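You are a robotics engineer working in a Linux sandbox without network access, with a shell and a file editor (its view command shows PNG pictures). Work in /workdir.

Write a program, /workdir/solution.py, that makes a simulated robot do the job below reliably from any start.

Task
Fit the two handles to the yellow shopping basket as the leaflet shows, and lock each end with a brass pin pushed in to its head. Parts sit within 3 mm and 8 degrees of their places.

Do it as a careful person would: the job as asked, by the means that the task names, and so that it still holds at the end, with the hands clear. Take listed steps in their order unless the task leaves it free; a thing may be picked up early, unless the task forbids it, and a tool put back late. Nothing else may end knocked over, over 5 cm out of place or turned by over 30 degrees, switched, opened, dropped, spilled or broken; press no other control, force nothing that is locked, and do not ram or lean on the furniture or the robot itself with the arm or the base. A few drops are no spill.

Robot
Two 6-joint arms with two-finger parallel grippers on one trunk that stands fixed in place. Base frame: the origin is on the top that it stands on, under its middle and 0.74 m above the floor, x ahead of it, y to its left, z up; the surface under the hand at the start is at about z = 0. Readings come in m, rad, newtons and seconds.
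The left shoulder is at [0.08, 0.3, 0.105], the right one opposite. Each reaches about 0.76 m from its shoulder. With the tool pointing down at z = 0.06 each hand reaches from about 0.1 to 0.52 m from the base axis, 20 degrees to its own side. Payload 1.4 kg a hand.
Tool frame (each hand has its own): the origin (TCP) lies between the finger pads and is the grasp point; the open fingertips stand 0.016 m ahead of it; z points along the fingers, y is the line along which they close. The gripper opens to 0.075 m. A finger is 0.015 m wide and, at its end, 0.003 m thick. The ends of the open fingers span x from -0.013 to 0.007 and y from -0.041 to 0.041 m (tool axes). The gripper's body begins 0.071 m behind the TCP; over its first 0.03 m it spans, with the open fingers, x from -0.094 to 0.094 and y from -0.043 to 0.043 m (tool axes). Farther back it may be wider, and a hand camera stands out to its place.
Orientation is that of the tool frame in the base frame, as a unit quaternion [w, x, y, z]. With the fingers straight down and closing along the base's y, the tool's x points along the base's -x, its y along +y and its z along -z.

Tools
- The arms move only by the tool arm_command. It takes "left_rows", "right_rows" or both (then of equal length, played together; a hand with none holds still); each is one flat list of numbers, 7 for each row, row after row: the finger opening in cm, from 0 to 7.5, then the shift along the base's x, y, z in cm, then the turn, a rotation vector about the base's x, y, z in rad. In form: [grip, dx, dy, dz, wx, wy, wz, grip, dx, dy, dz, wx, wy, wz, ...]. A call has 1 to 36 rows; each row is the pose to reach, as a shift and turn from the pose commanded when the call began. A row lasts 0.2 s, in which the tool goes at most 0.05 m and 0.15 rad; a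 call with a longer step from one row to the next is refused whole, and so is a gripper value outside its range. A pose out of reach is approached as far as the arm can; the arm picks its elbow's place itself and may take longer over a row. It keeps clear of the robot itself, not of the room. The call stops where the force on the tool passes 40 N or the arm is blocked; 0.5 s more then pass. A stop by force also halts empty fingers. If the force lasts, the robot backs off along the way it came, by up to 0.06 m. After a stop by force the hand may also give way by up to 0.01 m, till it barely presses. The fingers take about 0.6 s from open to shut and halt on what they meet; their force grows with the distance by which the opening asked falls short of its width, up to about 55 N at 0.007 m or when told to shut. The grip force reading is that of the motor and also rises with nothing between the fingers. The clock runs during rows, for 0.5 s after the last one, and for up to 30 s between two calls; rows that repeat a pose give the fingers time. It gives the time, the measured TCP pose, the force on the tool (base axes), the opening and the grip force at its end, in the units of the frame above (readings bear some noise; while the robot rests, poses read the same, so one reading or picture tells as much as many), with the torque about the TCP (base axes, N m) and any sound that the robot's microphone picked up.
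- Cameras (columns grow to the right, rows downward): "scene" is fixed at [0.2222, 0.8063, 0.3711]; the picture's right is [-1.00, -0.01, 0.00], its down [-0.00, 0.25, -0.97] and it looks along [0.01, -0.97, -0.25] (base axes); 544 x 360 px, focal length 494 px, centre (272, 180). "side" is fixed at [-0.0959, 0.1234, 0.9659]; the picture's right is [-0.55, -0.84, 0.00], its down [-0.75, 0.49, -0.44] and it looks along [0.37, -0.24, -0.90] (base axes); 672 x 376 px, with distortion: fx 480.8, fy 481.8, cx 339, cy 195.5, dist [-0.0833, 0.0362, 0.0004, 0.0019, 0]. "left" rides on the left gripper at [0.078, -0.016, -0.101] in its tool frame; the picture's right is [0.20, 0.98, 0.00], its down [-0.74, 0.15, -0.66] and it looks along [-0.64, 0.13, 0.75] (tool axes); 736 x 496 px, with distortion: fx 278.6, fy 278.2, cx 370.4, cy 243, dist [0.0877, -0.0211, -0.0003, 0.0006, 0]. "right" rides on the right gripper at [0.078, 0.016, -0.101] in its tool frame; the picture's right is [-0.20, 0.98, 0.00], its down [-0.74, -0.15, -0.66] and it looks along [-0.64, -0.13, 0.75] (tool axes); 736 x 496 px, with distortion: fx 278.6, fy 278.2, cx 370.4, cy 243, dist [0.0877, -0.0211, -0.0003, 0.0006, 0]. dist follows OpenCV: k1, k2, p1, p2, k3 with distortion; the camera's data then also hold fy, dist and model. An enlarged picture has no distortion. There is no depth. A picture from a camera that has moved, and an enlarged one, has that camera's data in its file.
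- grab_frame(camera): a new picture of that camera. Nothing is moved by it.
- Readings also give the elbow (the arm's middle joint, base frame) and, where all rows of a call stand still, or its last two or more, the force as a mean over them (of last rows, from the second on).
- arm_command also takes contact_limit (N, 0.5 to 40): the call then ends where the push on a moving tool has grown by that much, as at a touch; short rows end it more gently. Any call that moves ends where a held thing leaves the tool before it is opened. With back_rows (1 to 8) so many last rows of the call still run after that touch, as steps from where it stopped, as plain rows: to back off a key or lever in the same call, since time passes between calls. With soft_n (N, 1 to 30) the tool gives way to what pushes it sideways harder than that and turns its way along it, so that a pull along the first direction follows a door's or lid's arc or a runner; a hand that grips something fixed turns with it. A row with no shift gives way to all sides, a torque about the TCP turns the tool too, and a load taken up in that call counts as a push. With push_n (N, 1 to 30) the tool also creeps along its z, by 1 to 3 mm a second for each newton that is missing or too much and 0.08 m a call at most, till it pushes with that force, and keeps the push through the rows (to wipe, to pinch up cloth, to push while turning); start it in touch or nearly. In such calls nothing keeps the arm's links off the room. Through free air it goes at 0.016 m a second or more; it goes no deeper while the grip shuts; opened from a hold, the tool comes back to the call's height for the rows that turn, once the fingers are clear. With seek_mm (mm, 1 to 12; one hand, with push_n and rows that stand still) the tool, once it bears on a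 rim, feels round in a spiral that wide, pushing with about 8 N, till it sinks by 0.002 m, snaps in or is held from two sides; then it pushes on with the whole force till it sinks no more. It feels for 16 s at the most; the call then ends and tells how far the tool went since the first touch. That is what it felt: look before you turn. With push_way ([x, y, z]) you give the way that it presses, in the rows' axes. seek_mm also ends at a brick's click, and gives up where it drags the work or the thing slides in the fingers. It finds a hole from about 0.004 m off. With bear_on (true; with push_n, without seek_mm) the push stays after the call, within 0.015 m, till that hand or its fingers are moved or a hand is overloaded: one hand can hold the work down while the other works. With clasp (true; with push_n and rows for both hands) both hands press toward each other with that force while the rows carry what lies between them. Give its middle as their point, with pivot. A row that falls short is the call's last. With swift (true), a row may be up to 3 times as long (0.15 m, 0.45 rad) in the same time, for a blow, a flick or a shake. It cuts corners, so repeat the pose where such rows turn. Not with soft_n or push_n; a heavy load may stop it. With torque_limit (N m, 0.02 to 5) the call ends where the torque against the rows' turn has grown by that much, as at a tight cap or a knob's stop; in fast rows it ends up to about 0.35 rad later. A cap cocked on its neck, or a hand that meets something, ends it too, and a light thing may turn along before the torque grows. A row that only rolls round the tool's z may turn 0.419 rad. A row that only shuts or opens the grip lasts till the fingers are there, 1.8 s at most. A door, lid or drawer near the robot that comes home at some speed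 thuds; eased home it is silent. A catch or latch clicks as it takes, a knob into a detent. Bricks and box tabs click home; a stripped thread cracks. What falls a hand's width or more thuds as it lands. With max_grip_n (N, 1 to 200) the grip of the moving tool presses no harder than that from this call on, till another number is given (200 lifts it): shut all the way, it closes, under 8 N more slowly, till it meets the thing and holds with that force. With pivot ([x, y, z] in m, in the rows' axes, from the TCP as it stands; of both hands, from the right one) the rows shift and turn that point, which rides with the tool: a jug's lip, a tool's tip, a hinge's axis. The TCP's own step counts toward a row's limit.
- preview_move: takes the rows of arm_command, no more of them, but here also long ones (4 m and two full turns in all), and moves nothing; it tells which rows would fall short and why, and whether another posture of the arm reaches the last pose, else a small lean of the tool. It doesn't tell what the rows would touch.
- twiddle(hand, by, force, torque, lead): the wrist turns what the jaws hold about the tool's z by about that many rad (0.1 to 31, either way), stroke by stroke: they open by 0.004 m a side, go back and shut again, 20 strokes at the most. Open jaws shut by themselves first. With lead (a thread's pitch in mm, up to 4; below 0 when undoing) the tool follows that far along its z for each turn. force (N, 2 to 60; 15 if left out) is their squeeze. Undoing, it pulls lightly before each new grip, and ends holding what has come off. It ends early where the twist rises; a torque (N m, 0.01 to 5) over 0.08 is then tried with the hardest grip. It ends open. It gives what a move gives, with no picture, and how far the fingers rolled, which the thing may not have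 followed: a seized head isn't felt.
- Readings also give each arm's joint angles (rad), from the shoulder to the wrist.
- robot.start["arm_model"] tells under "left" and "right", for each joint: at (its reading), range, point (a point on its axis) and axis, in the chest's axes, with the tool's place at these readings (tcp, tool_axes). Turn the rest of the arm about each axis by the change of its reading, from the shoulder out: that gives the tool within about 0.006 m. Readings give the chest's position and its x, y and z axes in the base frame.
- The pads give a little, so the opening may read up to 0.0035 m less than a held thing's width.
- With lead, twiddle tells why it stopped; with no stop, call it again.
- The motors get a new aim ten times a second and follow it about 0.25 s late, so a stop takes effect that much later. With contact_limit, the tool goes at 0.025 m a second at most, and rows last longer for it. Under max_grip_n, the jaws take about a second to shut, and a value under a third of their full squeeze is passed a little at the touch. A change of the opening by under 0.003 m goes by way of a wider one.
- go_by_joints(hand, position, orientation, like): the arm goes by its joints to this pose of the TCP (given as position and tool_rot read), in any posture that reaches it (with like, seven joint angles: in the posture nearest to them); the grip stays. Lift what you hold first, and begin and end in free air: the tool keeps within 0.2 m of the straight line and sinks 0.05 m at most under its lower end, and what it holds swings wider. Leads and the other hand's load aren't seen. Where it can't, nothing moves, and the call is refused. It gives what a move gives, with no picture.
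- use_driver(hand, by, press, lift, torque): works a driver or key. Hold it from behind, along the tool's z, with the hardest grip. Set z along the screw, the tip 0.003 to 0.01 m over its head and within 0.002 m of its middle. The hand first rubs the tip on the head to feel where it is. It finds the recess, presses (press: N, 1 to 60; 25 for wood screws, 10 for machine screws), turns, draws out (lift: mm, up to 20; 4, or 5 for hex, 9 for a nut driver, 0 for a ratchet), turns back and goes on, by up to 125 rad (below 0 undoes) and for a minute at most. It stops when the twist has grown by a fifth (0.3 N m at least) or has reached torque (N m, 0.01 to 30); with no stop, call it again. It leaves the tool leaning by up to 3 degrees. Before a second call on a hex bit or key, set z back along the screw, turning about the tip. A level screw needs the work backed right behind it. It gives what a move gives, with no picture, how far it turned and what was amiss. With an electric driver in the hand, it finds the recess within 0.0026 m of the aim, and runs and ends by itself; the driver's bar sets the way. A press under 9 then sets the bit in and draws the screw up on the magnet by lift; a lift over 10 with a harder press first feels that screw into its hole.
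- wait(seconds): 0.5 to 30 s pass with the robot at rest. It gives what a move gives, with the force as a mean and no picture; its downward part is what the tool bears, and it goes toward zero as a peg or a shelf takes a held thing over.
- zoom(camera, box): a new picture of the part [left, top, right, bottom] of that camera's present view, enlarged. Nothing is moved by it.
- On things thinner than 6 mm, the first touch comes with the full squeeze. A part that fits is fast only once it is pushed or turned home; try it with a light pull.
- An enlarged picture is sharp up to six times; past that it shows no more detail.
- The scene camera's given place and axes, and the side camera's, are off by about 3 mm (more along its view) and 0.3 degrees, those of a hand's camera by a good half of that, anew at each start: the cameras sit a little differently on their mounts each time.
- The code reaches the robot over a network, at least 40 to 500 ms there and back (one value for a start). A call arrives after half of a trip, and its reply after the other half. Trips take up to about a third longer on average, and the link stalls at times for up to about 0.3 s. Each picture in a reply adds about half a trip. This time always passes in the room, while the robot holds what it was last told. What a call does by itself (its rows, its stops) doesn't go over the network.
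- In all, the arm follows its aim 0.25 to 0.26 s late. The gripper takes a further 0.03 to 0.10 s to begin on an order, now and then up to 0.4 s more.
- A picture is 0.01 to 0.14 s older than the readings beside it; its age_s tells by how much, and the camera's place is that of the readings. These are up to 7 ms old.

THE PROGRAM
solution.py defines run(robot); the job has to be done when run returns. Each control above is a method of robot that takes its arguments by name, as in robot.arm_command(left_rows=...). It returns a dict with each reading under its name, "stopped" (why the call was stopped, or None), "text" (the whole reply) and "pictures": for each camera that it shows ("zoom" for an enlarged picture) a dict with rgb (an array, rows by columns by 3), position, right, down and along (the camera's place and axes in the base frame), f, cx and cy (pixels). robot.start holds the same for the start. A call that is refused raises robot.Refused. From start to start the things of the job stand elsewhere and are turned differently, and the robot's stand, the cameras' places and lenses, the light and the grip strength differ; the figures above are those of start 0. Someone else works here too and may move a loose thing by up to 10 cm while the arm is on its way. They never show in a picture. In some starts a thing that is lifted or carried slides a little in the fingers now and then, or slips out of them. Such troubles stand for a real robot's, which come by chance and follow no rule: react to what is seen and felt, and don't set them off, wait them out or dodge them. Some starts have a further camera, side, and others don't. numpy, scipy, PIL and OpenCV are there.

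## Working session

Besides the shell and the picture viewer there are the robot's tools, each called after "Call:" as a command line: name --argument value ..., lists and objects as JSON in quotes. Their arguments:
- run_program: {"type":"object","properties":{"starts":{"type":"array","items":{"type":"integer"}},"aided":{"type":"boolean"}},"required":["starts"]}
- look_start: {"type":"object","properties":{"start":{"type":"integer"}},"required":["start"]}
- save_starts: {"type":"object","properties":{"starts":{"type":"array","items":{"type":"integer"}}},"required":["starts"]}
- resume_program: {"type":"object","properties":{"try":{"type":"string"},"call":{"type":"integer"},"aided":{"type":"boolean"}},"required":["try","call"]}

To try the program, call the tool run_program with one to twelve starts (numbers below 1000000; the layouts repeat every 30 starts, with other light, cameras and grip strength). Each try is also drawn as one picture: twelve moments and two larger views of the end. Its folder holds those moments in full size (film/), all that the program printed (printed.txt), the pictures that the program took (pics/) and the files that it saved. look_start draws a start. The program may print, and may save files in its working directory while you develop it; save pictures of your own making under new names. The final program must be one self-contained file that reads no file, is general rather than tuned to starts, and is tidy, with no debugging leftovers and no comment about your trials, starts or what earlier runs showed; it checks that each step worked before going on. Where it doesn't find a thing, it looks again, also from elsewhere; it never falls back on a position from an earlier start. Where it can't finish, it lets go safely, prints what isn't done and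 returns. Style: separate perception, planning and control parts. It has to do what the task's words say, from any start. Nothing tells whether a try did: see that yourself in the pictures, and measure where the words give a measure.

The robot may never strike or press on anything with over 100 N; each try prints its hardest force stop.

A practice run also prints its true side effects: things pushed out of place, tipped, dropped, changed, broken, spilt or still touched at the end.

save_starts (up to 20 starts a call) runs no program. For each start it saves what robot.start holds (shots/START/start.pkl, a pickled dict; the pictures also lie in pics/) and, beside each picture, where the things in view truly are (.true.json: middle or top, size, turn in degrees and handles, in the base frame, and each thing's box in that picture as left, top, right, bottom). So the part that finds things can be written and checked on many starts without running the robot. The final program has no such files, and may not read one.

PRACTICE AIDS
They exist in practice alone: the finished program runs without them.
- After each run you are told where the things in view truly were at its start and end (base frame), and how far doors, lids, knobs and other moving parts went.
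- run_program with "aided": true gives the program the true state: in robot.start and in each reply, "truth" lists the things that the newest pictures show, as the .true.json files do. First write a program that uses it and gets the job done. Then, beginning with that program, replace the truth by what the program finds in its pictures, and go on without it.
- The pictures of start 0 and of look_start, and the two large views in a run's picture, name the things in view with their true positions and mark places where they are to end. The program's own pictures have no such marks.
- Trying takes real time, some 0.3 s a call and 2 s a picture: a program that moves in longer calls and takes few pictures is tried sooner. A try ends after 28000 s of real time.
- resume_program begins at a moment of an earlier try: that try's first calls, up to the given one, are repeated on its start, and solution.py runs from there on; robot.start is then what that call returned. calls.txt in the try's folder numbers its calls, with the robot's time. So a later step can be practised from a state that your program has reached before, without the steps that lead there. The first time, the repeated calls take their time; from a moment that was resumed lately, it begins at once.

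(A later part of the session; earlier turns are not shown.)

```bash
cd /workdir && cat src/70_arm.py src/75_lookout.py
```

```text
# =============================================================================
# Control: one arm
# =============================================================================

class Stuck(Exception):
    """A step did not work."""


class Replan(Exception):
    """A thing was seen at another place than planned; the scene has been put right."""


@dataclass
class Held:
    """What a hand holds: its pose in the tool's axes, the balls that fill it, and where it was taken from."""
    frame: np.ndarray
    balls: np.ndarray
    origin: np.ndarray


class Arm:
    """Moves one arm and takes its camera's pictures. It is given true poses and corrects for the readings' errors."""

    def __init__(self, robot, name, calibration):
        self.robot, self.name, self.side, self.calibration = robot, name, SIDES[name], calibration
        self.angles = None
        self.read(robot.start)
        self.opening = min(OPEN, self.gap)
        self.given_mount = inverse(self.reading) @ Picture(robot.start["pictures"][name]).camera
        self.balance = white_balance(robot.start["pictures"][name]["rgb"])
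        self.lens = self._picture(robot.start["pictures"][name], self.camera, 0.06)
        self.lens.free = np.pad(self.lens.free[15:-15, 15:-15], 15)
        self.held = None
        # The shift that frees the hand while it is close to something.
        self.way_out = None

    def read(self, reply):
        w, *xyz = reply[f"{self.name}_tool_rot"]
        self.reading = pose(reply[f"{self.name}_position"], Rotation.from_quat([*xyz, w]).as_matrix())
        before, self.angles = self.angles, joints_for(self.side, self.reading)
        if before is not None:
            self.calibration.moved(self.side, self.angles - before)
        self.gap = reply[f"{self.name}_finger_gap"]
        self.force = np.array(reply[f"{self.name}_contact_force"])
        self.reply = reply

    @property
    def tool(self):
        return self.calibration.true_tool(self.side, self.angles)

    @property
    def joints(self):
        return joints_for(self.side, self.tool)

    @property
    def mount(self):
        return self.given_mount @ self.calibration.seat(self.side)

    @property
    def camera(self):
        return self.tool @ self.mount

    @property
    def load(self):
        return np.zeros((0, 4)) if self.held is None else np.c_[carry(self.held.frame, self.held.balls[:, :3]), self.held.balls[:, 3]]

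    def body(self):
        return arm_boxes(self.side, self.joints, self.gap)

    def boxes(self):
        """The arm and its load as obstacles."""
        return self.body() + [Box(self.tool @ pose(ball[:3]), np.full(3, ball[3])) for ball in self.load[::2]]

    def space(self, obstacles):
        return Space(self.side, obstacles, max(self.gap, self.opening), self.load, self.calibration.offsets(self.side))

    def rows(self, origin, poses):
        steps = [(self.opening * 100, *(100 * (p[:3, 3] - origin[:3, 3])), *rotvec(p @ inverse(origin))) for p in poses]
        return {f"{self.name}_rows": [round(float(value), 5) for step in steps for value in step]}

    def follow(self, tools, strict=True, **options):
        """Plays the poses as rows. Unless strict, the arm may fall short of them."""
        origin, poses = self.reading, self.calibration.read_tools(self.side, np.array(tools))
        if np.isnan(poses).any():
            raise Stuck(f"a pose is beyond the {self.name} arm's reach")
        for _ in range(len(poses)):
            turns = length(rotvec(poses[:36] @ inverse(origin)))
            count = int(np.argmax(np.r_[turns > 2.4, True]))
            self.read(self.robot.arm_command(**self.rows(origin, poses[:count]), **options))
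            origin, poses = poses[count - 1], poses[count:]
            short = any("out of reach" in key for key in self.reply) and length(origin[:3, 3] - self.reading[:3, 3]) > 6 * MM
            if (self.reply["stopped"] and not options) or (short and strict):
                raise Stuck(f"the {self.name} arm was stopped: {self.reply['stopped'] or 'out of reach'}")
            if short or self.reply["stopped"] or not len(poses):
                break

    def travel(self, corners, strict=True):
        """Goes along a way through joint space, slower at both of its ends and with a load."""
        fine = np.concatenate([np.linspace(a, b, 200) for a, b in zip(corners, corners[1:])])
        tools = tool_frame(self.side, fine)
        effort = np.maximum.reduce([length(np.diff(tools[:, :3, 3], axis=0)) / 0.04,
                                    length(rotvec(tools[1:] @ inverse(tools[:-1]))) / 0.13,
                                    np.abs(np.diff(fine, axis=0)).max(1) / 0.16]) * (1.5 if len(self.load) else 1)
        done = np.r_[0, np.cumsum(effort)]
        marks = np.linspace(0, done[-1], int(done[-1]) + 2)
        marks = np.sort(np.r_[marks[1:], marks[1] / 3, marks[-1] - marks[1] / 3])
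        self.follow(tools[np.minimum(np.searchsorted(done, marks), len(tools) - 1)], strict)

    def line(self, goal, step=0.015, **options):
        start = self.tool
        count = max(length(goal[:3, 3] - start[:3, 3]) / step, length(rotvec(goal @ inverse(start))) / 0.08)
        self.follow(between(start, goal, int(count) + 1)[1:], **options)

    def settle(self, goal, within=0.6 * MM, tries=4, point=(0, 0, 0)):
        """Corrects what friction leaves between the tool's point and that of the goal."""
        for _ in range(tries):
            miss = carry(goal, point) - carry(self.tool, point)
            twisted = length(rotvec(goal @ inverse(self.tool))) > 0.015
            if length(miss) < within and not twisted:
                break
            self.line(goal if twisted else shifted(self.tool, miss))

    def creep(self, goal, direction, point, step=3 * MM):
        """Advances along the goal's line in short calls that correct each other. Tells whether nothing blocked it."""
        end = carry(goal, point)
        distance = (end - carry(self.tool, point)) @ direction
        for left in np.linspace(distance, 0, int(abs(distance) / step) + 2)[1:]:
            miss = end - left * direction - carry(self.tool, point)
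            if length(miss) > step + 3 * MM:
                return False
            self.line(shifted(self.tool, miss))
        return True

    def withdraw(self):
        way_out, self.way_out = self.way_out, None
        if way_out is not None:
            self.line(shifted(self.tool, way_out), step=0.008, strict=False)

    def grip(self, opening, **options):
        self.opening = float(np.clip(opening, 0, OPEN))
        self.read(self.robot.arm_command(**self.rows(np.eye(4), [np.eye(4)]), **options))

    def picture(self):
        return self._picture(self.robot.grab_frame(camera=self.name)["pictures"][self.name], self.camera)

    def zoom(self, whole, points, margin=8):
        """An enlarged picture of the points; whole is a plain picture taken from here."""
        pixels = whole.pixels(points)
        size = np.array([whole.width, whole.height], float)
        low, high = np.clip(pixels.min(0) - margin, 0, size), np.clip(pixels.max(0) + margin, 0, size)
        half = size / 2 * np.clip(((high - low) / size).max(), 1 / 6, 0.9)
        middle = np.clip((low + high) / 2, half, size - half)
        box = [int(round(value)) for value in (*(middle - half), *(middle + half))]
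        return self._picture(self.robot.zoom(camera=self.name, box=box)["pictures"]["zoom"], whole.camera).among(whole.hiding)

    def _picture(self, data, camera, margin=0.02):
        picture = Picture(data, self.balance)
        picture.camera = camera
        picture.cover([carry(camera @ inverse(self.mount), piece) for piece in gripper_pieces(self.gap)], margin)
        return picture


# =============================================================================
# Control: both arms, and looking about
# =============================================================================

class Station:
    """Both arms and what is known of the table."""

    def __init__(self, robot):
        self.rng = np.random.default_rng(0)
        self.calibration = Calibration()
        self.arms = {side: Arm(robot, name, self.calibration) for name, side in SIDES.items()}
        self.scene = Scene()
        self.daring = 0.0

    def planner(self):
        return Planner(self.scene, {side: self.calibration.offsets(side) for side in self.arms}, self.rng, self.daring)

    def other(self, arm):
        return self.arms[-arm.side]

    def space(self, arm):
        return arm.space(self.scene.obstacles() + self.other(arm).boxes())

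    # ---- free moves

    def path(self, arm, joints):
        """A free way to the posture, or None. What the hand carries passes over the basket only if it has to."""
        space = self.space(arm)
        choices = [(space, 0.018), (space, 0.009)]
        if len(arm.load) and self.scene.basket is not None:
            choices.insert(0, (replace(space, barred=[basket_mouth(self.scene.basket)]), 0.018))
        paths = (space.path(arm.joints, joints, margin, self.rng) for space, margin in choices)
        return next(filter(None, paths), None)

    def move(self, arm, joints):
        path = self.path(arm, joints) if joint_room(joints) > -0.1 else None
        if path is None:
            raise Stuck(f"no free way for the {arm.name} arm")
        arm.travel(path)

    def move_to(self, arm, tool):
        self.move(arm, joints_for(arm.side, tool))

    def rest(self, arm):
        if np.abs(arm.joints - rest_joints(arm.side)).max() > 0.1:
            self.move(arm, rest_joints(arm.side))

    def bring_out(self, side):
        """The arm on that side, with the other one out of its way."""
        self.rest(self.arms[-side])
        return self.arms[side]

    def go_to_view(self, arm, views, scores):
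        """Brings the camera to the best place that it can get to, and gives that place's index or None."""
        for index in views.ranked(scores, self.space(arm), arm.joints)[:4]:
            path = self.path(arm, views.joints[index])
            if path is not None:
                arm.travel(path, strict=False)
                return index
        return None

    # ---- looking

    def picture(self, arm):
        picture = arm.picture()
        picture.cover([box.corners() for box in self.other(arm).body() + arm.body()[:2]], 0.02)
        return picture

    def look(self, arm, touched=False):
        """A picture, and the basket as seen in it or None. It learns from the basket, which may have been touched."""
        picture = self.picture(arm)
        fit = locate_basket(picture, self.scene.basket)
        if not is_basket(fit):
            return picture, None
        seen = inverse(picture.camera) @ fit.frame
        sight = arm.side, arm.angles, arm.given_mount, seen, fit.information
        if self.scene.basket is not None and not touched and self.calibration.sight(*sight):
            self.scene.drift(self.calibration.basket @ inverse(self.scene.basket))
        else:
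            self.calibration.basket_moved(fit.frame)
            self.calibration.sight(*sight)
        self.scene.basket, picture.camera = self.calibration.basket, arm.camera
        trace('look', arm.name, '%.2f' % fit.likeness, fit.edges, 'chi %.1f' % self.calibration.surprise, self.scene.basket)
        return picture, picture.camera @ seen

    def look_at_basket(self, arm, touched=False):
        for _ in range(2):
            picture, basket = self.look(arm, touched)
            if basket is not None:
                return picture, basket
        raise Stuck("the basket is not in sight")

    def sight_pin(self, arm, picture, place):
        """The pin that lies at about that place, or None."""
        zoom = arm.zoom(picture, place + 0.028 * CUBE).among(self.scene.basket_parts())
        fit = fit_pin(zoom, place)
        trace('pin', '%.2f' % fit.likeness, fit.edges, fit.frame)
        return fit.frame if is_pin(fit) else None

    def watch(self, arms, eyes, points, worth):
        """Brings a hand's camera to one of the eyes, with the points and the basket in sight. Gives that arm.

        Worth rates viewpoints apart from that.
        """
        for arm in arms:
            views = Viewpoints(arm.side, arm.mount, arm.lens, aimed_postures(arm.side, arm.mount, eyes, points.mean(0), self.rng))
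            if len(views.joints):
                idle = self.other(arm).body()
                shown = views.sees(points, [basket_hull(self.scene.basket), *self.scene.on_basket_except(points), *idle]).mean(1)
                scores = ramp(shown, 0.5, 1) * ramp(views.sees_basket(self.scene.basket, idle), 0.2, 0.9) * worth(views)
                if self.go_to_view(arm, views, scores) is not None:
                    return arm
        raise Stuck("no place to look from")

    def watch_handle(self, arms, handle):
        angles = np.linspace(0, np.pi, 7)
        points = carry(handle, np.r_[np.c_[np.cos(angles), 0 * angles, np.sin(angles)] * SOCKET_X + ARCH_Z * EZ,
                                     [(SOCKET_X, 0, 0.045), (-SOCKET_X, 0, 0.045)]])
        alike = self.scene.on_basket_except(points) + [box for other in self.scene.handles for box in handle_boxes(other)]

        def worth(views):
            sight = views.eyes - points.mean(0)
            facing = np.abs(unit(sight) @ handle[:3, 1]) / length(sight)
            return facing * views.apart_from(alike, points) ** 3 * (0.5 + views.apart_from(list(map(holder_box, self.scene.holders)), points))

        return self.watch(arms, handle_eyes(handle, self.rng), points, worth)

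    def sight_handle(self, arm, picture, guess):
        """The handle that stands at about that pose, or None."""
        picture = picture.among(basket_boxes(self.scene.basket) + list(map(holder_box, self.scene.holders)))
        zoom = arm.zoom(picture, carry(guess, CUBE * (0.065, 0.005, 0.065) + 0.06 * EZ))
        fit = fit_handle([picture, zoom], guess)
        trace('handle', '%.2f' % fit.likeness, fit.edges, inverse(guess) @ fit.frame)
        return fit.frame if fit.likeness > 0.45 and fit.edges >= 40 else None

    def check_handle(self, arms, face):
        """How far the handle on that side is above its seat, at its higher end; None if there is none."""
        arm = self.watch_handle(arms, seat(self.scene.basket, face))
        picture, basket = self.look_at_basket(arm)
        for height in (0, HANDLE_HOVER / 2):
            handle = self.sight_handle(arm, picture, shifted(seat(basket, face), height * EZ))
            if handle is not None:
                return carry(inverse(seat(basket, face)) @ handle, LEG_ENDS)[:, 2].max()
        return None

    def check_pin(self, arms, socket):
        """How far the pin in that socket stands out of its home; None if there is none."""
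        home = hole(self.scene.basket, *socket)
        points = carry(home, CUBE * (8 * MM, 4 * MM, 0) + (-2 * MM, 0, HEAD_RADIUS))
        below = replace(self.scene, fitted=[], pinned=[])

        def worth(views):
            return (0.3 + bare_behind(views.eyes[:, None], points, below, [])) / length(views.eyes - home[:3, 3])

        arm = self.watch(arms, around(self.rng, home, (-0.045, -0.09, 0.1), (0.03, 0.09, 0.2)), points, worth)
        picture, basket = self.look_at_basket(arm)
        home = hole(basket, *socket)
        zoom = arm.zoom(picture, carry(home, 0.02 * CUBE)).among([box for face in self.scene.fitted for box in handle_boxes(seat(basket, face))])
        fit = fit_head(zoom, home)
        trace('head', '%.2f' % fit.likeness, fit.edges, inverse(home) @ fit.frame, 'eye', carry(inverse(home), picture.eye), truths('brass pin'))
        return -(inverse(home) @ fit.frame)[0, 3] if fit.likeness > 0.45 and fit.edges >= 16 else None

    def sight_held_pin(self, arm, near):
        """Looks at the pin in the fingers against the bare table, near that posture. Gives its pose in the camera's axes."""
        blend = self.rng.choice([0, 0, 0.5, 1], (1500, 1))
        joints = near + blend * (arm.joints - near) + self.rng.random((1500, 1)) * self.rng.normal(size=(1500, 6)) * (0.3, 0.3, 0.3, 0.4, 0.4, 0.8)
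        views = Viewpoints(arm.side, arm.mount, arm.lens, joints[joint_room(joints) > 0.12])
        around_pin = carry(arm.held.frame, CUBE * (0.022, 0.012, 0.006) + 8 * MM * EX)
        points = placed(tool_frame(arm.side, views.joints), np.c_[around_pin, np.zeros(8)])[..., :3]
        bare = bare_behind(views.eyes[:, None], points, self.scene, self.other(arm).body())
        beside = basket_mouth(self.scene.basket).distance(points.mean(1)) > 0.025
        if self.go_to_view(arm, views, bare ** 8 * beside / (0.03 + views.travel(near))) is None:
            raise Stuck("no place to look at the pin")
        picture = arm.picture()
        zoom = arm.zoom(picture, carry(arm.tool, around_pin))
        fit = fit_held_pin(zoom, arm.tool @ arm.held.frame, arm.tool)
        trace('held', '%.2f' % fit.likeness, fit.edges, inverse(arm.tool @ arm.held.frame) @ fit.frame)
        if fit.likeness < 0.7:
            raise Stuck("the pin does not show between the fingers")
        arm.held.frame = inverse(arm.tool) @ fit.frame
        return inverse(zoom.camera) @ fit.frame

    # ---- the survey

    def survey_views(self, arm):
        return Viewpoints(arm.side, arm.mount, arm.lens, survey_postures(arm.side, arm.mount, self.rng))

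    def get_bearings(self):
        """Finds the basket and looks at it with each hand at several rolls, which tells the arms' errors."""
        for arm in self.arms.values():
            arm.travel([arm.joints, arm.joints - (0, 0.25, 0, 0, 0, 0), rest_joints(arm.side)], strict=False)
        middle = np.array(list(itertools.product(np.linspace(0.1, 0.45, 6), np.linspace(-0.22, 0.22, 7), (0.05,))))
        for arm in self.arms.values():
            views, sights = self.survey_views(arm), 0
            untried = np.ones(len(views.joints))
            for roll in (-1.5, 0, 1.5, -0.8, 0.8, -1.5, 0):
                points = middle if self.scene.basket is None else basket_hull(self.scene.basket).corners()
                share = views.sees(points, self.other(arm).boxes()).mean(1)
                near = np.minimum(1, 0.36 / length(views.eyes - points.mean(0)))
                rolled = np.exp(-(views.joints[:, 5] - roll * arm.side) ** 2)
                index = self.go_to_view(arm, views, untried * share ** 3 * near * rolled)
                if index is not None:
                    untried[views.travel(views.joints[index]) < 0.08] = 0
                    sights += self.look(arm)[1] is not None
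                if sights == 3:
                    break
            self.rest(arm)
        if self.scene.basket is None:
            raise Stuck("the basket was not found")

    def survey(self):
        """Looks over the whole table and finds all that stands or lies on it."""
        self.scene = Scene(self.scene.basket, fitted=self.scene.fitted, pinned=self.scene.pinned)
        cells = table_grid(0.025).reshape(-1, 3)
        cells = cells[in_work_area(cells) & np.all([box.distance(cells) > 0.005 for box in ROBOT_BOXES], 0)]
        wanted, tried = np.ones(len(cells)), []
        for arm in self.arms.values():
            views = self.survey_views(arm)
            sight = views.eyes[:, None] - cells
            worth = views.sees(cells, [basket_hull(self.scene.basket), *self.other(arm).body()[2:5]])
            worth = worth * ramp(sight[..., 2] / length(sight), 0.45, 0.8) * ramp(cells[:, 1] * arm.side, -0.15, 0)
            for _ in range(7):
                scores = worth @ wanted
                enough = scores.max() < (14 if len(self.scene.pins) + len(self.scene.pinned) >= 4 else 3)
                index = None if enough else self.go_to_view(arm, views, scores)
                if index is None:
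                    break
                picture = self.look(arm)[0].without([basket_hull(self.scene.basket), *self.scene.basket_parts()])
                wanted *= 1 - 0.75 * worth[index] * picture.sees(cells)
                worth[views.travel(views.joints[index]) < 0.05] = 0
                self.scene.pictures.append(picture)
                self.add_pins(arm, picture, tried)
            self.rest(arm)
        take_stock(self.scene)

    def add_pins(self, arm, picture, tried):
        """Looks closer at each new brass spot, but twice at most at one that is no pin."""
        for place in brass_spots(picture):
            known = any(length(place - pin[:3, 3]) < 0.02 for pin in self.scene.pins)
            if not known and sum(length(place - other) < 0.02 for other in tried) < 2:
                tried.append(place)
                pin = self.sight_pin(arm, picture, place)
                if pin is not None and all(length(pin[:3, 3] - other[:3, 3]) > 0.012 for other in self.scene.pins):
                    self.scene.pins.append(lying(pin))
```

```bash
cd /workdir && cat src/80_steps.py src/90_job.py devrun.py exp.py dev.py
```

```text
# =============================================================================
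# Control: taking things and putting them down
# =============================================================================

def shut_on(arm, grip, widest=0.0):
    """Shuts the fingers and checks by their opening that they hold the thing."""
    arm.grip(0)
    trace('gap', arm.gap, 'of', grip.width)
    if not max(grip.width - 4 * MM, 1.2 * MM) < arm.gap < max(grip.width + 2 * MM, widest):
        arm.grip(grip.opening)
        raise Stuck("the fingers did not get a proper hold")


def lift_out(station, arm, plan, balls, height):
    """Takes over what the fingers have shut on, and lifts it."""
    arm.held = Held(inverse(plan.grip.shut), balls, arm.tool @ inverse(plan.grip.shut))
    station.scene = station.scene.without(plan.thing)
    arm.way_out = height * EZ
    arm.withdraw()


def let_go(arm, opening, way_out):
    arm.held, arm.way_out = None, way_out
    arm.grip(opening)
    arm.withdraw()


def set_down(station, arm, place):
    """Lowers what the hand holds to that pose until it is borne, and lets it go."""
    tool = place @ inverse(arm.held.frame)
    station.move_to(arm, shifted(tool, 0.04 * EZ))
    arm.way_out = 0.04 * EZ
    arm.line(shifted(tool, 0.024 * EZ))
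    arm.settle(shifted(tool, 0.024 * EZ))
    arm.creep(shifted(tool, -3 * MM * EZ), -EZ, np.zeros(3), step=6 * MM)
    upright_thing = arm.held.balls is HANDLE_BALLS
    let_go(arm, arm.gap + 0.012, -HANDLE_BACK * arm.tool[:3, 2] if upright_thing else 0.04 * EZ)


def take_pin(station, plan, widest=0.0):
    """Goes down on the pin by sight until the fingertips touch the table, and lifts it. Gives the arm."""
    arm, grip = station.bring_out(plan.side), plan.grip
    arm.opening = grip.opening
    station.move_to(arm, shifted(plan.thing @ grip.open, ABOVE_PIN * EZ))
    pin, sights = plan.thing, 0
    for height in (LOOK_HEIGHT, 6 * MM):
        seen = station.sight_pin(arm, station.picture(arm), pin[:3, 3])
        if seen is not None:
            if length(seen[:2, 3] - plan.thing[:2, 3]) > 0.012 or abs(wrap(yaw_of(seen) - yaw_of(plan.thing))) > 0.2:
                plan.thing[:] = lying(seen)
                raise Replan("a pin lies elsewhere")
            pin, sights = upright(*seen[:2, 3], yaw_of(seen), seen[2, 3]), sights + 1
        elif height < LOOK_HEIGHT and not sights:
            raise Stuck("a pin is no longer where it was")
        arm.way_out = (ABOVE_PIN - height) * EZ
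        arm.line(shifted(pin @ grip.open, height * EZ), step=0.008)
        arm.settle(shifted(pin @ grip.open, height * EZ), within=MM, tries=2)
    arm.creep(shifted(pin @ grip.open, -2.5 * MM * EZ), -EZ, np.zeros(3), step=4.5 * MM)
    trace('down', inverse(pin @ grip.open) @ arm.tool, arm.force)
    shut_on(arm, grip, widest)
    lift_out(station, arm, plan, PIN_BALLS, ABOVE_PIN)
    return arm


def shift_pin(station, plan):
    arm = take_pin(station, plan, widest=0.019)
    set_down(station, arm, plan.goal)
    station.scene.pins.append(plan.goal)
    seen = station.sight_pin(arm, station.picture(arm), plan.goal[:3, 3])
    if seen is not None:
        plan.goal[:] = lying(seen)


def slide_basket(station, plan):
    arm, grip = station.bring_out(plan.side), plan.grip
    arm.opening = grip.opening
    station.move_to(arm, plan.thing @ grip.open @ pose(-RIM_BACK * EZ))
    basket = station.look_at_basket(arm)[1]
    if length(basket[:3, 3] - plan.thing[:3, 3]) > 0.01:
        raise Replan("the basket stands elsewhere")
    arm.way_out = -RIM_BACK * arm.tool[:3, 2]
    arm.line(basket @ grip.open, step=0.008)
    arm.settle(basket @ grip.open, within=MM)
    shut_on(arm, grip)
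    held = inverse(plan.thing) @ arm.tool
    arm.follow(between(plan.thing, plan.goal, int(length(six(inverse(plan.thing) @ plan.goal) * (1, 1, 1, 0.15, 0.15, 0.15)) / 0.005) + 2)[1:] @ held)
    station.scene.basket = plan.goal
    let_go(arm, grip.opening, -RIM_BACK * arm.tool[:3, 2])
    station.look_at_basket(arm, touched=True)
    trace('slid', inverse(plan.goal) @ station.scene.basket)


# =============================================================================
# Control: handles
# =============================================================================

def take_handle(station, plan):
    arm, grip = station.bring_out(plan.side), plan.grip
    arm.opening = grip.opening
    station.move_to(arm, plan.thing @ grip.open @ pose(-HANDLE_BACK * EZ))
    handle = station.sight_handle(arm, station.look(arm)[0], plan.thing)
    if handle is None:
        raise Stuck("a handle is no longer where it was")
    arm.way_out = -HANDLE_BACK * arm.tool[:3, 2]
    arm.line(handle @ grip.open, step=0.008)
    arm.settle(handle @ grip.open)
    shut_on(arm, grip)
    lift_out(station, arm, plan, HANDLE_BALLS, HANDLE_LIFT)
    return arm


def guide_handle(station, arm, place, touched=False):
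    """Looks at the held handle with the other hand. Gives its seat, and how far each leg's end is from its own."""
    watcher = station.other(arm)
    picture, basket = station.look_at_basket(watcher, touched)
    handle = station.sight_handle(watcher, picture, arm.tool @ arm.held.frame)
    if handle is None:
        raise Stuck("the handle does not show in the fingers")
    arm.held.frame = inverse(arm.tool) @ handle
    misses = carry(inverse(basket @ place) @ handle, LEG_ENDS) - LEG_ENDS
    trace('guide', (misses * 1e3).round(1).ravel(), arm.force, truths('basket handle'))
    return basket @ place, misses


def lower_handle(station, arm, place):
    """Lines the legs up over their sockets and lowers them in stages. Tells whether they came all the way down."""
    for _ in range(5):
        goal, misses = guide_handle(station, arm, place)
        if np.abs(misses[:, :2]).max() < MM and np.abs(misses[:, 2] - HANDLE_HOVER).max() < 3 * MM:
            break
        tool = shifted(goal, HANDLE_HOVER * EZ) @ inverse(arm.held.frame)
        arm.line(tool, step=0.005)
        arm.settle(tool, point=arm.held.frame[:3, 3])
    for height, within in ((HANDLE_HOVER - 0.013, 5 * MM), (8 * MM, 5 * MM), (-2.5 * MM, 4.5 * MM)):
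        arm.way_out = (HANDLE_HOVER + 8 * MM - max(height, 0)) * EZ
        arm.creep(shifted(goal, height * EZ) @ inverse(arm.held.frame), -EZ, arm.held.frame[:3, 3], step=4.5 * MM)
        goal, misses = guide_handle(station, arm, place, touched=True)
        if misses[:, 2].max() > height + within:
            arm.way_out = (HANDLE_HOVER + 3 * MM - misses[:, 2].min()) * EZ
            arm.withdraw()
            return False
    return True


def seat_handle(station, plan):
    """Takes the handle to its sockets, while the other hand's camera guides it, and lets it go there."""
    place, face = inverse(station.scene.basket) @ plan.goal, face_of(station.scene.basket, plan.goal)
    arm = take_handle(station, plan)
    station.move_to(arm, shifted(station.scene.basket @ place, (HANDLE_HOVER + 8 * MM) * EZ) @ plan.grip.shut)
    station.watch_handle([station.other(arm)], shifted(station.scene.basket @ place, HANDLE_HOVER / 2 * EZ))
    if not any(lower_handle(station, arm, place) for _ in range(4)):
        raise Stuck("a handle does not go into its sockets")
    station.scene.fitted.append(face)
    let_go(arm, plan.grip.opening, -HANDLE_BACK * arm.tool[:3, 2])


# =============================================================================
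# Control: pins
# =============================================================================

def line_up(station, arm, place, thing, out):
    """Brings a frame that rides with the hand's camera onto the hole's axis, that far out of the place in the basket."""
    for attempt in range(4):
        goal = station.look_at_basket(arm)[1] @ place @ pose(-out * EX)
        miss = carry(inverse(goal) @ arm.camera @ thing, PIN_TIP * EX) - PIN_TIP * EX
        trace('line up', (miss * 1e3).round(1), inverse(goal) @ arm.camera @ thing, truths('brass pin'))
        if length(miss * (0.3, 1, 1)) < 0.8 * MM and attempt:
            break
        tool = goal @ inverse(arm.mount @ thing)
        arm.line(tool if attempt else shifted(tool, -3 * MM * goal[:3, 0]), step=0.006)
        arm.settle(tool, point=carry(arm.mount @ thing, PIN_TIP * EX))
    return goal @ pose(out * EX)


def advance(station, arm, place, thing, home, out):
    """Advances a frame that rides with the camera to so far out of its home. Gives that home anew, and how far out it is."""
    arm.way_out = -(PIN_STANDOFF - out) * home[:3, 0]
    arm.creep(home @ pose(-out * EX) @ inverse(arm.mount @ thing), home[:3, 0], carry(arm.mount @ thing, PIN_TIP * EX))
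    home = station.look_at_basket(arm, touched=True)[1] @ place
    trace('advance', out, inverse(home) @ arm.camera @ thing, arm.force, truths('brass pin'))
    return home, -(inverse(home) @ arm.camera @ thing)[0, 3]


def enter_hole(station, arm, socket, near, rise):
    """One try at bringing the held pin deep into its hole, aimed that much above it."""
    pin = station.sight_held_pin(arm, near)
    held = inverse(arm.held.frame)
    plan = station.planner().insertion(arm.side, socket, Grip(held, held, 0, 2 * HEAD_RADIUS))
    if not plan:
        raise Stuck("the pin sits badly in the fingers")
    place = shifted(inverse(station.scene.basket) @ plan.goal, rise * EZ)
    station.move_to(arm, plan.goal @ pose(-PIN_STANDOFF * EX) @ held)
    home, out = line_up(station, arm, place, pin, PIN_HOVER), PIN_HOVER
    for _ in range(6):
        before = out
        home, out = advance(station, arm, place, pin, home, max(out - 9 * MM, -1.5 * MM))
        if out < MM or before - out < 1.5 * MM:
            break
    if out > 4.5 * MM:
        arm.withdraw()
    return out <= 4.5 * MM


def insert_pin(station, plan):
    """Takes the pin to its socket and lets it go there."""
    socket = socket_of(station.scene.basket, plan.goal)
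    near = joints_for(plan.side, plan.goal @ pose(-PIN_STANDOFF * EX) @ plan.grip.shut)
    arm = take_pin(station, plan)
    if not any(enter_hole(station, arm, socket, near, rise * MM) for rise in (0.5, 2.2, -1.3, 0.5)):
        raise Stuck("a pin does not go into its hole")
    station.scene.pinned.append(socket)
    let_go(arm, 0.02, arm.way_out)


def press_pin(station, plan):
    """Presses a pin home with shut fingertips, until the basket gives way."""
    arm = station.bring_out(plan.side)
    place, head = inverse(station.scene.basket) @ plan.goal, inverse(plan.grip.shut @ arm.mount)
    arm.opening = 0.0
    station.move_to(arm, plan.goal @ pose(-PIN_STANDOFF * EX) @ plan.grip.shut)
    home = line_up(station, arm, place, head, 0.012)
    advance(station, arm, place, head, home, -5 * MM)
    arm.withdraw()


def free_hand(station, arm):
    """After a failed step: gets the hand clear, and puts back what it still holds."""
    if arm.held is not None and arm.gap < 1.2 * MM:
        arm.held = None
    if arm.held is None and arm.opening < 0.02:
        arm.grip(0.02)
    arm.withdraw()
    if arm.held is not None:
        set_down(station, arm, arm.held.origin)


# =============================================================================
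# The job
# =============================================================================

SEATED_WITHIN, HOME_WITHIN = 2.5 * MM, 1.2 * MM
MOST_STEPS, MOST_TROUBLES = 60, 8


class Job:
    """Does one step after another: first both handles, then the pins of the first handle, then those of the second."""

    def __init__(self, robot):
        self.robot, self.station = robot, Station(robot)
        # What has been seen in its place since the last step was done on it.
        self.seated, self.home = set(), set()
        self.reviewed = False
        self.last = 1.0

    def arms(self):
        """The arm that worked last, then the other one."""
        for side in (self.last, -self.last):
            yield self.station.bring_out(side)

    def carry_out(self, step, plan):
        trace('STEP', step.__name__, plan.side, 'room', plan.room, plan.grip.shut, 'penalty', plan.grip.penalty)
        self.last = plan.side
        step(self.station, plan)

    def make_room(self, socket=None):
        plan = self.station.planner().make_room(socket)
        if not plan:
            raise Stuck("no way to go on was found")
        self.carry_out(slide_basket, plan)

    def confirm_handle(self, face):
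        height = self.station.check_handle(self.arms(), face)
        trace('seated', height, truths('basket handle'))
        if height is None or height > SEATED_WITHIN:
            self.station.scene.fitted.remove(face)
            raise Stuck("a handle is not in its sockets")
        self.seated.add(face)

    def confirm_pin(self, socket):
        out = self.station.check_pin(self.arms(), socket)
        if out is None:
            self.station.scene.pinned.remove(socket)
            raise Stuck("a pin is not in its hole")
        if out < HOME_WITHIN:
            self.home.add(socket)
        elif plan := self.station.planner().push(socket, self.last):
            self.carry_out(press_pin, plan)
        else:
            self.make_room(socket)

    def next_handle(self):
        if not self.station.scene.handles:
            raise Stuck("a handle was not found")
        if plan := self.station.planner().next_handle():
            self.carry_out(seat_handle, plan)
            self.last = -plan.side
        else:
            self.make_room()

    def next_pin(self, sockets):
        if not self.station.scene.pins:
            raise Stuck("a pin was not found")
        planner = self.station.planner()
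        if plan := best_of(map(planner.lock, sockets)):
            self.carry_out(insert_pin, plan)
        elif plan := next(filter(None, map(planner.stage, sockets)), None):
            self.carry_out(shift_pin, plan)
        else:
            self.make_room(sockets[0])

    def step(self):
        """Does the next step. Tells whether there was one."""
        scene = self.station.scene
        empty = [(face, end) for face in scene.fitted for end in (-1, 1) if (face, end) not in scene.pinned]
        if unsure := [face for face in scene.fitted if face not in self.seated]:
            self.confirm_handle(unsure[0])
        elif len(scene.fitted) < 2:
            self.next_handle()
        elif unsure := [socket for socket in scene.pinned if socket not in self.home]:
            self.confirm_pin(unsure[0])
        elif empty:
            self.next_pin([socket for socket in empty if socket[0] == empty[0][0]])
        elif not self.reviewed:
            self.reviewed, self.home = True, {scene.pinned[-1]}
        else:
            return False
        return True

    def clear_hands(self):
        arms = sorted(self.station.arms.values(), key=lambda arm: arm.held is not None)
        for action in (lambda arm: arm.held is None and free_hand(self.station, arm),
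                       lambda arm: arm.held is None and self.station.rest(arm),
                       lambda arm: free_hand(self.station, arm), self.station.rest):
            for arm in arms:
                try:
                    action(arm)
                except (Stuck, self.robot.Refused) as trouble:
                    print(f"While clearing the {arm.name} hand: {trouble}.")

    def work(self):
        troubles, surveyed = 0, False
        for _ in range(MOST_STEPS):
            try:
                if self.station.scene.basket is None:
                    self.station.get_bearings()
                if not surveyed:
                    self.station.survey()
                    keep(self.station)
                    surveyed = True
                if not self.step():
                    break
            except Replan as change:
                trace('REPLAN', change)
                for arm in self.station.arms.values():
                    arm.withdraw()
            except (Stuck, self.robot.Refused) as trouble:
                print(f"Trouble: {trouble}.", TAP[0].n)
                trace('TROUBLE', trouble)
                troubles, surveyed = troubles + 1, False
                if troubles > MOST_TROUBLES:
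                    break
                self.clear_hands()
                self.station.daring = 3 * MM * troubles
        self.clear_hands()

    def report(self):
        handles, pins = 2 - len(self.seated), 4 - len(self.home)
        print(f"Not done: {handles} of 2 handles and {pins} of 4 pins." if handles or pins else "Both handles are fitted and locked.")

import pickle
np.set_printoptions(precision=4,suppress=True,linewidth=160)
class Tap:
    """development wrapper: records every call"""
    def __init__(s,robot): s.r=robot; s.start=robot.start; s.Refused=robot.Refused; s.log=[]; s.last={k:v for k,v in robot.start.items() if k not in('pictures','text','arm_model')}; s.truth=robot.start.get('truth'); s.n=0; s.note=''; s.extra=None
    def __getattr__(s,name):
        if name.startswith('__'): raise AttributeError(name)
        def call(**kw):
            s.n+=1
            r=getattr(s.r,name)(**kw)
            if 'left_position' in r: s.last={k:v for k,v in r.items() if k not in('pictures','text','truth')}
            if r.get('truth'): s.truth=r['truth']
            odd={k:r[k] for k in r if not k.startswith(('left_','right_','chest','left joints','right joints','head pan')) and k not in('time','stopped','text','pictures','truth')}
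            if name not in('grab_frame','zoom','preview_move') and (r.get('stopped') or odd): trace('   [call',name,r.get('stopped'),odd,']')
            s.log.append(dict(n=s.n,name=name,kw=kw,read=s.last,truth=r.get('truth'),text=r['text'],note=s.note,extra=s.extra() if s.extra else None))
            return r
        return call
    def save(s): pickle.dump(s.log,open('dump.pkl','wb'))
def things(t,name): return [x for x in t or [] if x['name']==name]
def tframe(x,z=0): return upright(x['centre'][0],x['centre'][1],wrap(np.radians(x['yaw']+90),np.pi),z)
def pinframe(x): return upright(*x['centre'][:2],np.radians(x['yaw']+90),.0055)@pose((-.008,0,0))
def mmdeg(T): return (six(T)*[1e3,1e3,1e3,57.3,57.3,57.3]).round(1)
TAP=[]
def trace(*a):
    f=lambda x:(mmdeg(x) if x.shape==(4,4) else x.round(4)) if isinstance(x,np.ndarray) else (round(float(x),4) if isinstance(x,(float,np.floating)) else x)
    with open('trace.txt','a') as o: print(('%d %.0fs'%(TAP[0].n,TAP[0].last['time'])) if TAP else '',*map(f,a),file=o)
def truths(name):
    """true places of the things of that name in the true basket's frame, mm"""
    t=TAP[0].truth; b=things(t,'shopping basket')
    if not b: return None
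    F=inverse(tframe(b[0]))
    return [(tuple((carry(F,x['centre'])*1e3).round().astype(int).tolist()),x.get('tilt')) for x in things(t,name) if x['centre'][2]>.05]
def plain(scene):
    return dict(basket=scene.basket,handles=scene.handles,pins=scene.pins,holders=scene.holders,others=[(b.frame,b.half) for b in scene.others],fitted=scene.fitted,pinned=scene.pinned)
KEPT=[]
def keep(S): 
    KEPT.append(copy.deepcopy(dict(n=TAP[0].n,scene=plain(S.scene),state=S.calibration.state,cov=S.calibration.covariance))); pickle.dump(KEPT,open('scenes.pkl','wb'))
import threading,os,time as _time,sys,traceback
LIMIT=600
def run(robot):
    robot=Tap(robot); TAP[:]=[robot]; t0=_time.time(); me=threading.get_ident()
    def bark():
        print('WATCHDOG'); print(''.join(traceback.format_stack(sys._current_frames()[me])[-5:])); sys.stdout.flush()
        try: robot.save()
        finally: os._exit(3)
    dog=threading.Timer(LIMIT,bark); dog.daemon=True; dog.start()
    try: go(robot)
    finally: dog.cancel(); robot.save(); print('real %.0f s'%(_time.time()-t0),'cpu %.0f'%_time.process_time(),'calls',robot.n,'sim',robot.last['time'])
LIMIT=1500
MOST_TROUBLES=0
def go(robot):
    J=Job(robot); S=J.station; robot.extra=lambda:{a.name:(a.tool,a.mount) for a in S.arms.values()}|{'basket':S.scene.basket,'held':{a.name:a.held.frame for a in S.arms.values() if a.held}}
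    J.work(); J.report()
import glob,json,pickle,os,sys
for f in sorted(glob.glob('/workdir/src/*.py')): exec(compile(open(f).read(),f,'exec'))
np.set_printoptions(precision=4,suppress=True,linewidth=160)
def loadpic(run,n):
    f=glob.glob(f'{run}/pics/{n:03d}_*.json')[0]; P=json.load(open(f))
    P['rgb']=cv2.imread(f[:-5]+'.png')[:,:,::-1].copy(); return Picture(P)
def bgr(p): return np.clip(p.rgb[:,:,::-1],0,255).astype(np.uint8).copy()
def tile(ims,n,out='/workdir/tmp/a.png',k=1):
    H=max(i.shape[0] for i in ims);W=max(i.shape[1] for i in ims)
    cs=[np.pad(i,((0,H-i.shape[0]),(0,W-i.shape[1]),(0,0))) for i in ims]
    while len(cs)%n: cs.append(np.zeros_like(cs[0]))
    im=np.vstack([np.hstack(cs[i:i+n]) for i in range(0,len(cs),n)])
    if k!=1: im=cv2.resize(im,None,fx=k,fy=k,interpolation=cv2.INTER_AREA)
    cv2.imwrite(out,im)
def dots(im,uv,col,k=1,r=1):
    for u,v in np.reshape(uv,(-1,2)):
        if abs(u)<5000 and abs(v)<5000: cv2.circle(im,(int(((u+.5)*k-.5)*16),int(((v+.5)*k-.5)*16)),int(r*16),col,-1,cv2.LINE_AA,4)
def toolpose(d,h):
    q=d[h+'_tool_rot']; return pose(d[h+'_position'],Rotation.from_quat([*q[1:],q[0]]).as_matrix())
def draw(P,k=1):
    im=bgr(P); im[P.free==0]=im[P.free==0]//2+np.array([60,0,0],np.uint8)
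    return cv2.resize(im,None,fx=k,fy=k,interpolation=cv2.INTER_CUBIC) if k!=1 else im
def draw_basket(P,T,k=1,im=None):
    im=draw(P,k) if im is None else im
    m=WEAVE_MODEL.match(P,T,1.5*MM); dots(im,P.pixels(carry(T,m.points)),(0,0,255),k,1)
    for lo,hi in socket_boxes(): dots(im,P.pixels(carry(T,np.array(list(itertools.product(*zip(lo,hi)))))),(255,0,255),k,1.2)
    return im
def draw_outline(model,P,T,k=1,im=None,reach=MM):
    im=draw(P,k) if im is None else im
    pts,_,_=model.outline(carry(inverse(T),P.eye)); dots(im,P.pixels(carry(T,pts)),(255,0,0),k,1.3)
    m=match_outline(model,P,T,reach); dots(im,m.pixels,(0,0,255),k,1.1)
    return im
def mmdeg(T): return (six(T)*[1e3,1e3,1e3,57.3,57.3,57.3]).round(2)
def loadrun(run):
    """log entries of a run, with 'file' set on those that took a picture"""
    run=glob.glob(f'/workdir/runs/{run:03d}_*')[0] if isinstance(run,int) else run
    L=pickle.load(open(run+'/dump.pkl','rb'))
    F=[f for f in sorted(glob.glob(run+'/pics/*.json'),key=lambda f:int(os.path.basename(f).split('_')[0])) if not os.path.basename(f).startswith('000') and 'true' not in f]
    E=[e for e in L if e['name'] in('grab_frame','zoom')]
    F=F[len(F)-len(E):]
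    for e,f in zip(E,F): e['file']=f
    return L
def entrypic(e):
    f=e['file']; P=json.load(open(f)); P['rgb']=cv2.imread(f[:-5]+'.png')[:,:,::-1].copy(); h=e['kw']['camera']
    first=sorted(glob.glob(os.path.dirname(f)+f'/*_{h}.png'))[0]
    P=Picture(P,white_balance(cv2.imread(first)[:,:,::-1])); P.h=h
    if h in SIDES:
        P.tool=toolpose(e['read'],h); P.mount=inverse(P.tool)@P.camera; P.gap=e['read'][h+'_finger_gap']
        if e.get('extra'): P.tool,P.mount=e['extra'][h]; P.camera=P.tool@P.mount
        P.cover([carry(P.tool,p) for p in gripper_pieces(P.gap)],0.02)
    return P
def survey(run):
    """plain pictures of a survey run, with the cameras of the final calibration"""
    L=loadrun(run); D=pickle.load(open(run+'/sweep.pkl','rb')); cal=Calibration(); cal.state=D['cal'].copy()
    for side in(1,-1): cal.state[cal._of(side)][cal.PASSING]=0
    out=[];zooms=[]
    for e in L:
        if e['name'] not in('grab_frame','zoom'): continue
        P=entrypic(e); h=e['kw']['camera']; side=SIDES[h]; raw=Picture(dict(json.load(open(e['file'])),rgb=P.rgb))
        rd=toolpose(e['read'],h); ang=joints_for(side,rd); P.camera=cal.true_tool(side,ang)@inverse(rd)@raw.camera@cal.seat(side)
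        o=[k for k in SIDES if k!=h][0]; oj=joints_for(-side,cal.true_tool(-side,joints_for(-side,toolpose(e['read'],o))))
        P.cover([b.corners() for b in arm_boxes(-side,oj,OPEN)+arm_boxes(side,joints_for(side,cal.true_tool(side,ang)),OPEN)[:2]],.02)
        P.note=e['note']; (out if e['name']=='grab_frame' else zooms).append(P)
    truth=[]
    for e in L:
        for x in e['truth'] or []:
            if not any(y['name']==x['name'] and length(np.array(y['centre'])-x['centre'])<.004 for y in truth): truth.append(x)
    return out,zooms,D['basket'],truth

def trace(*a): pass
def truths(*a): pass
```

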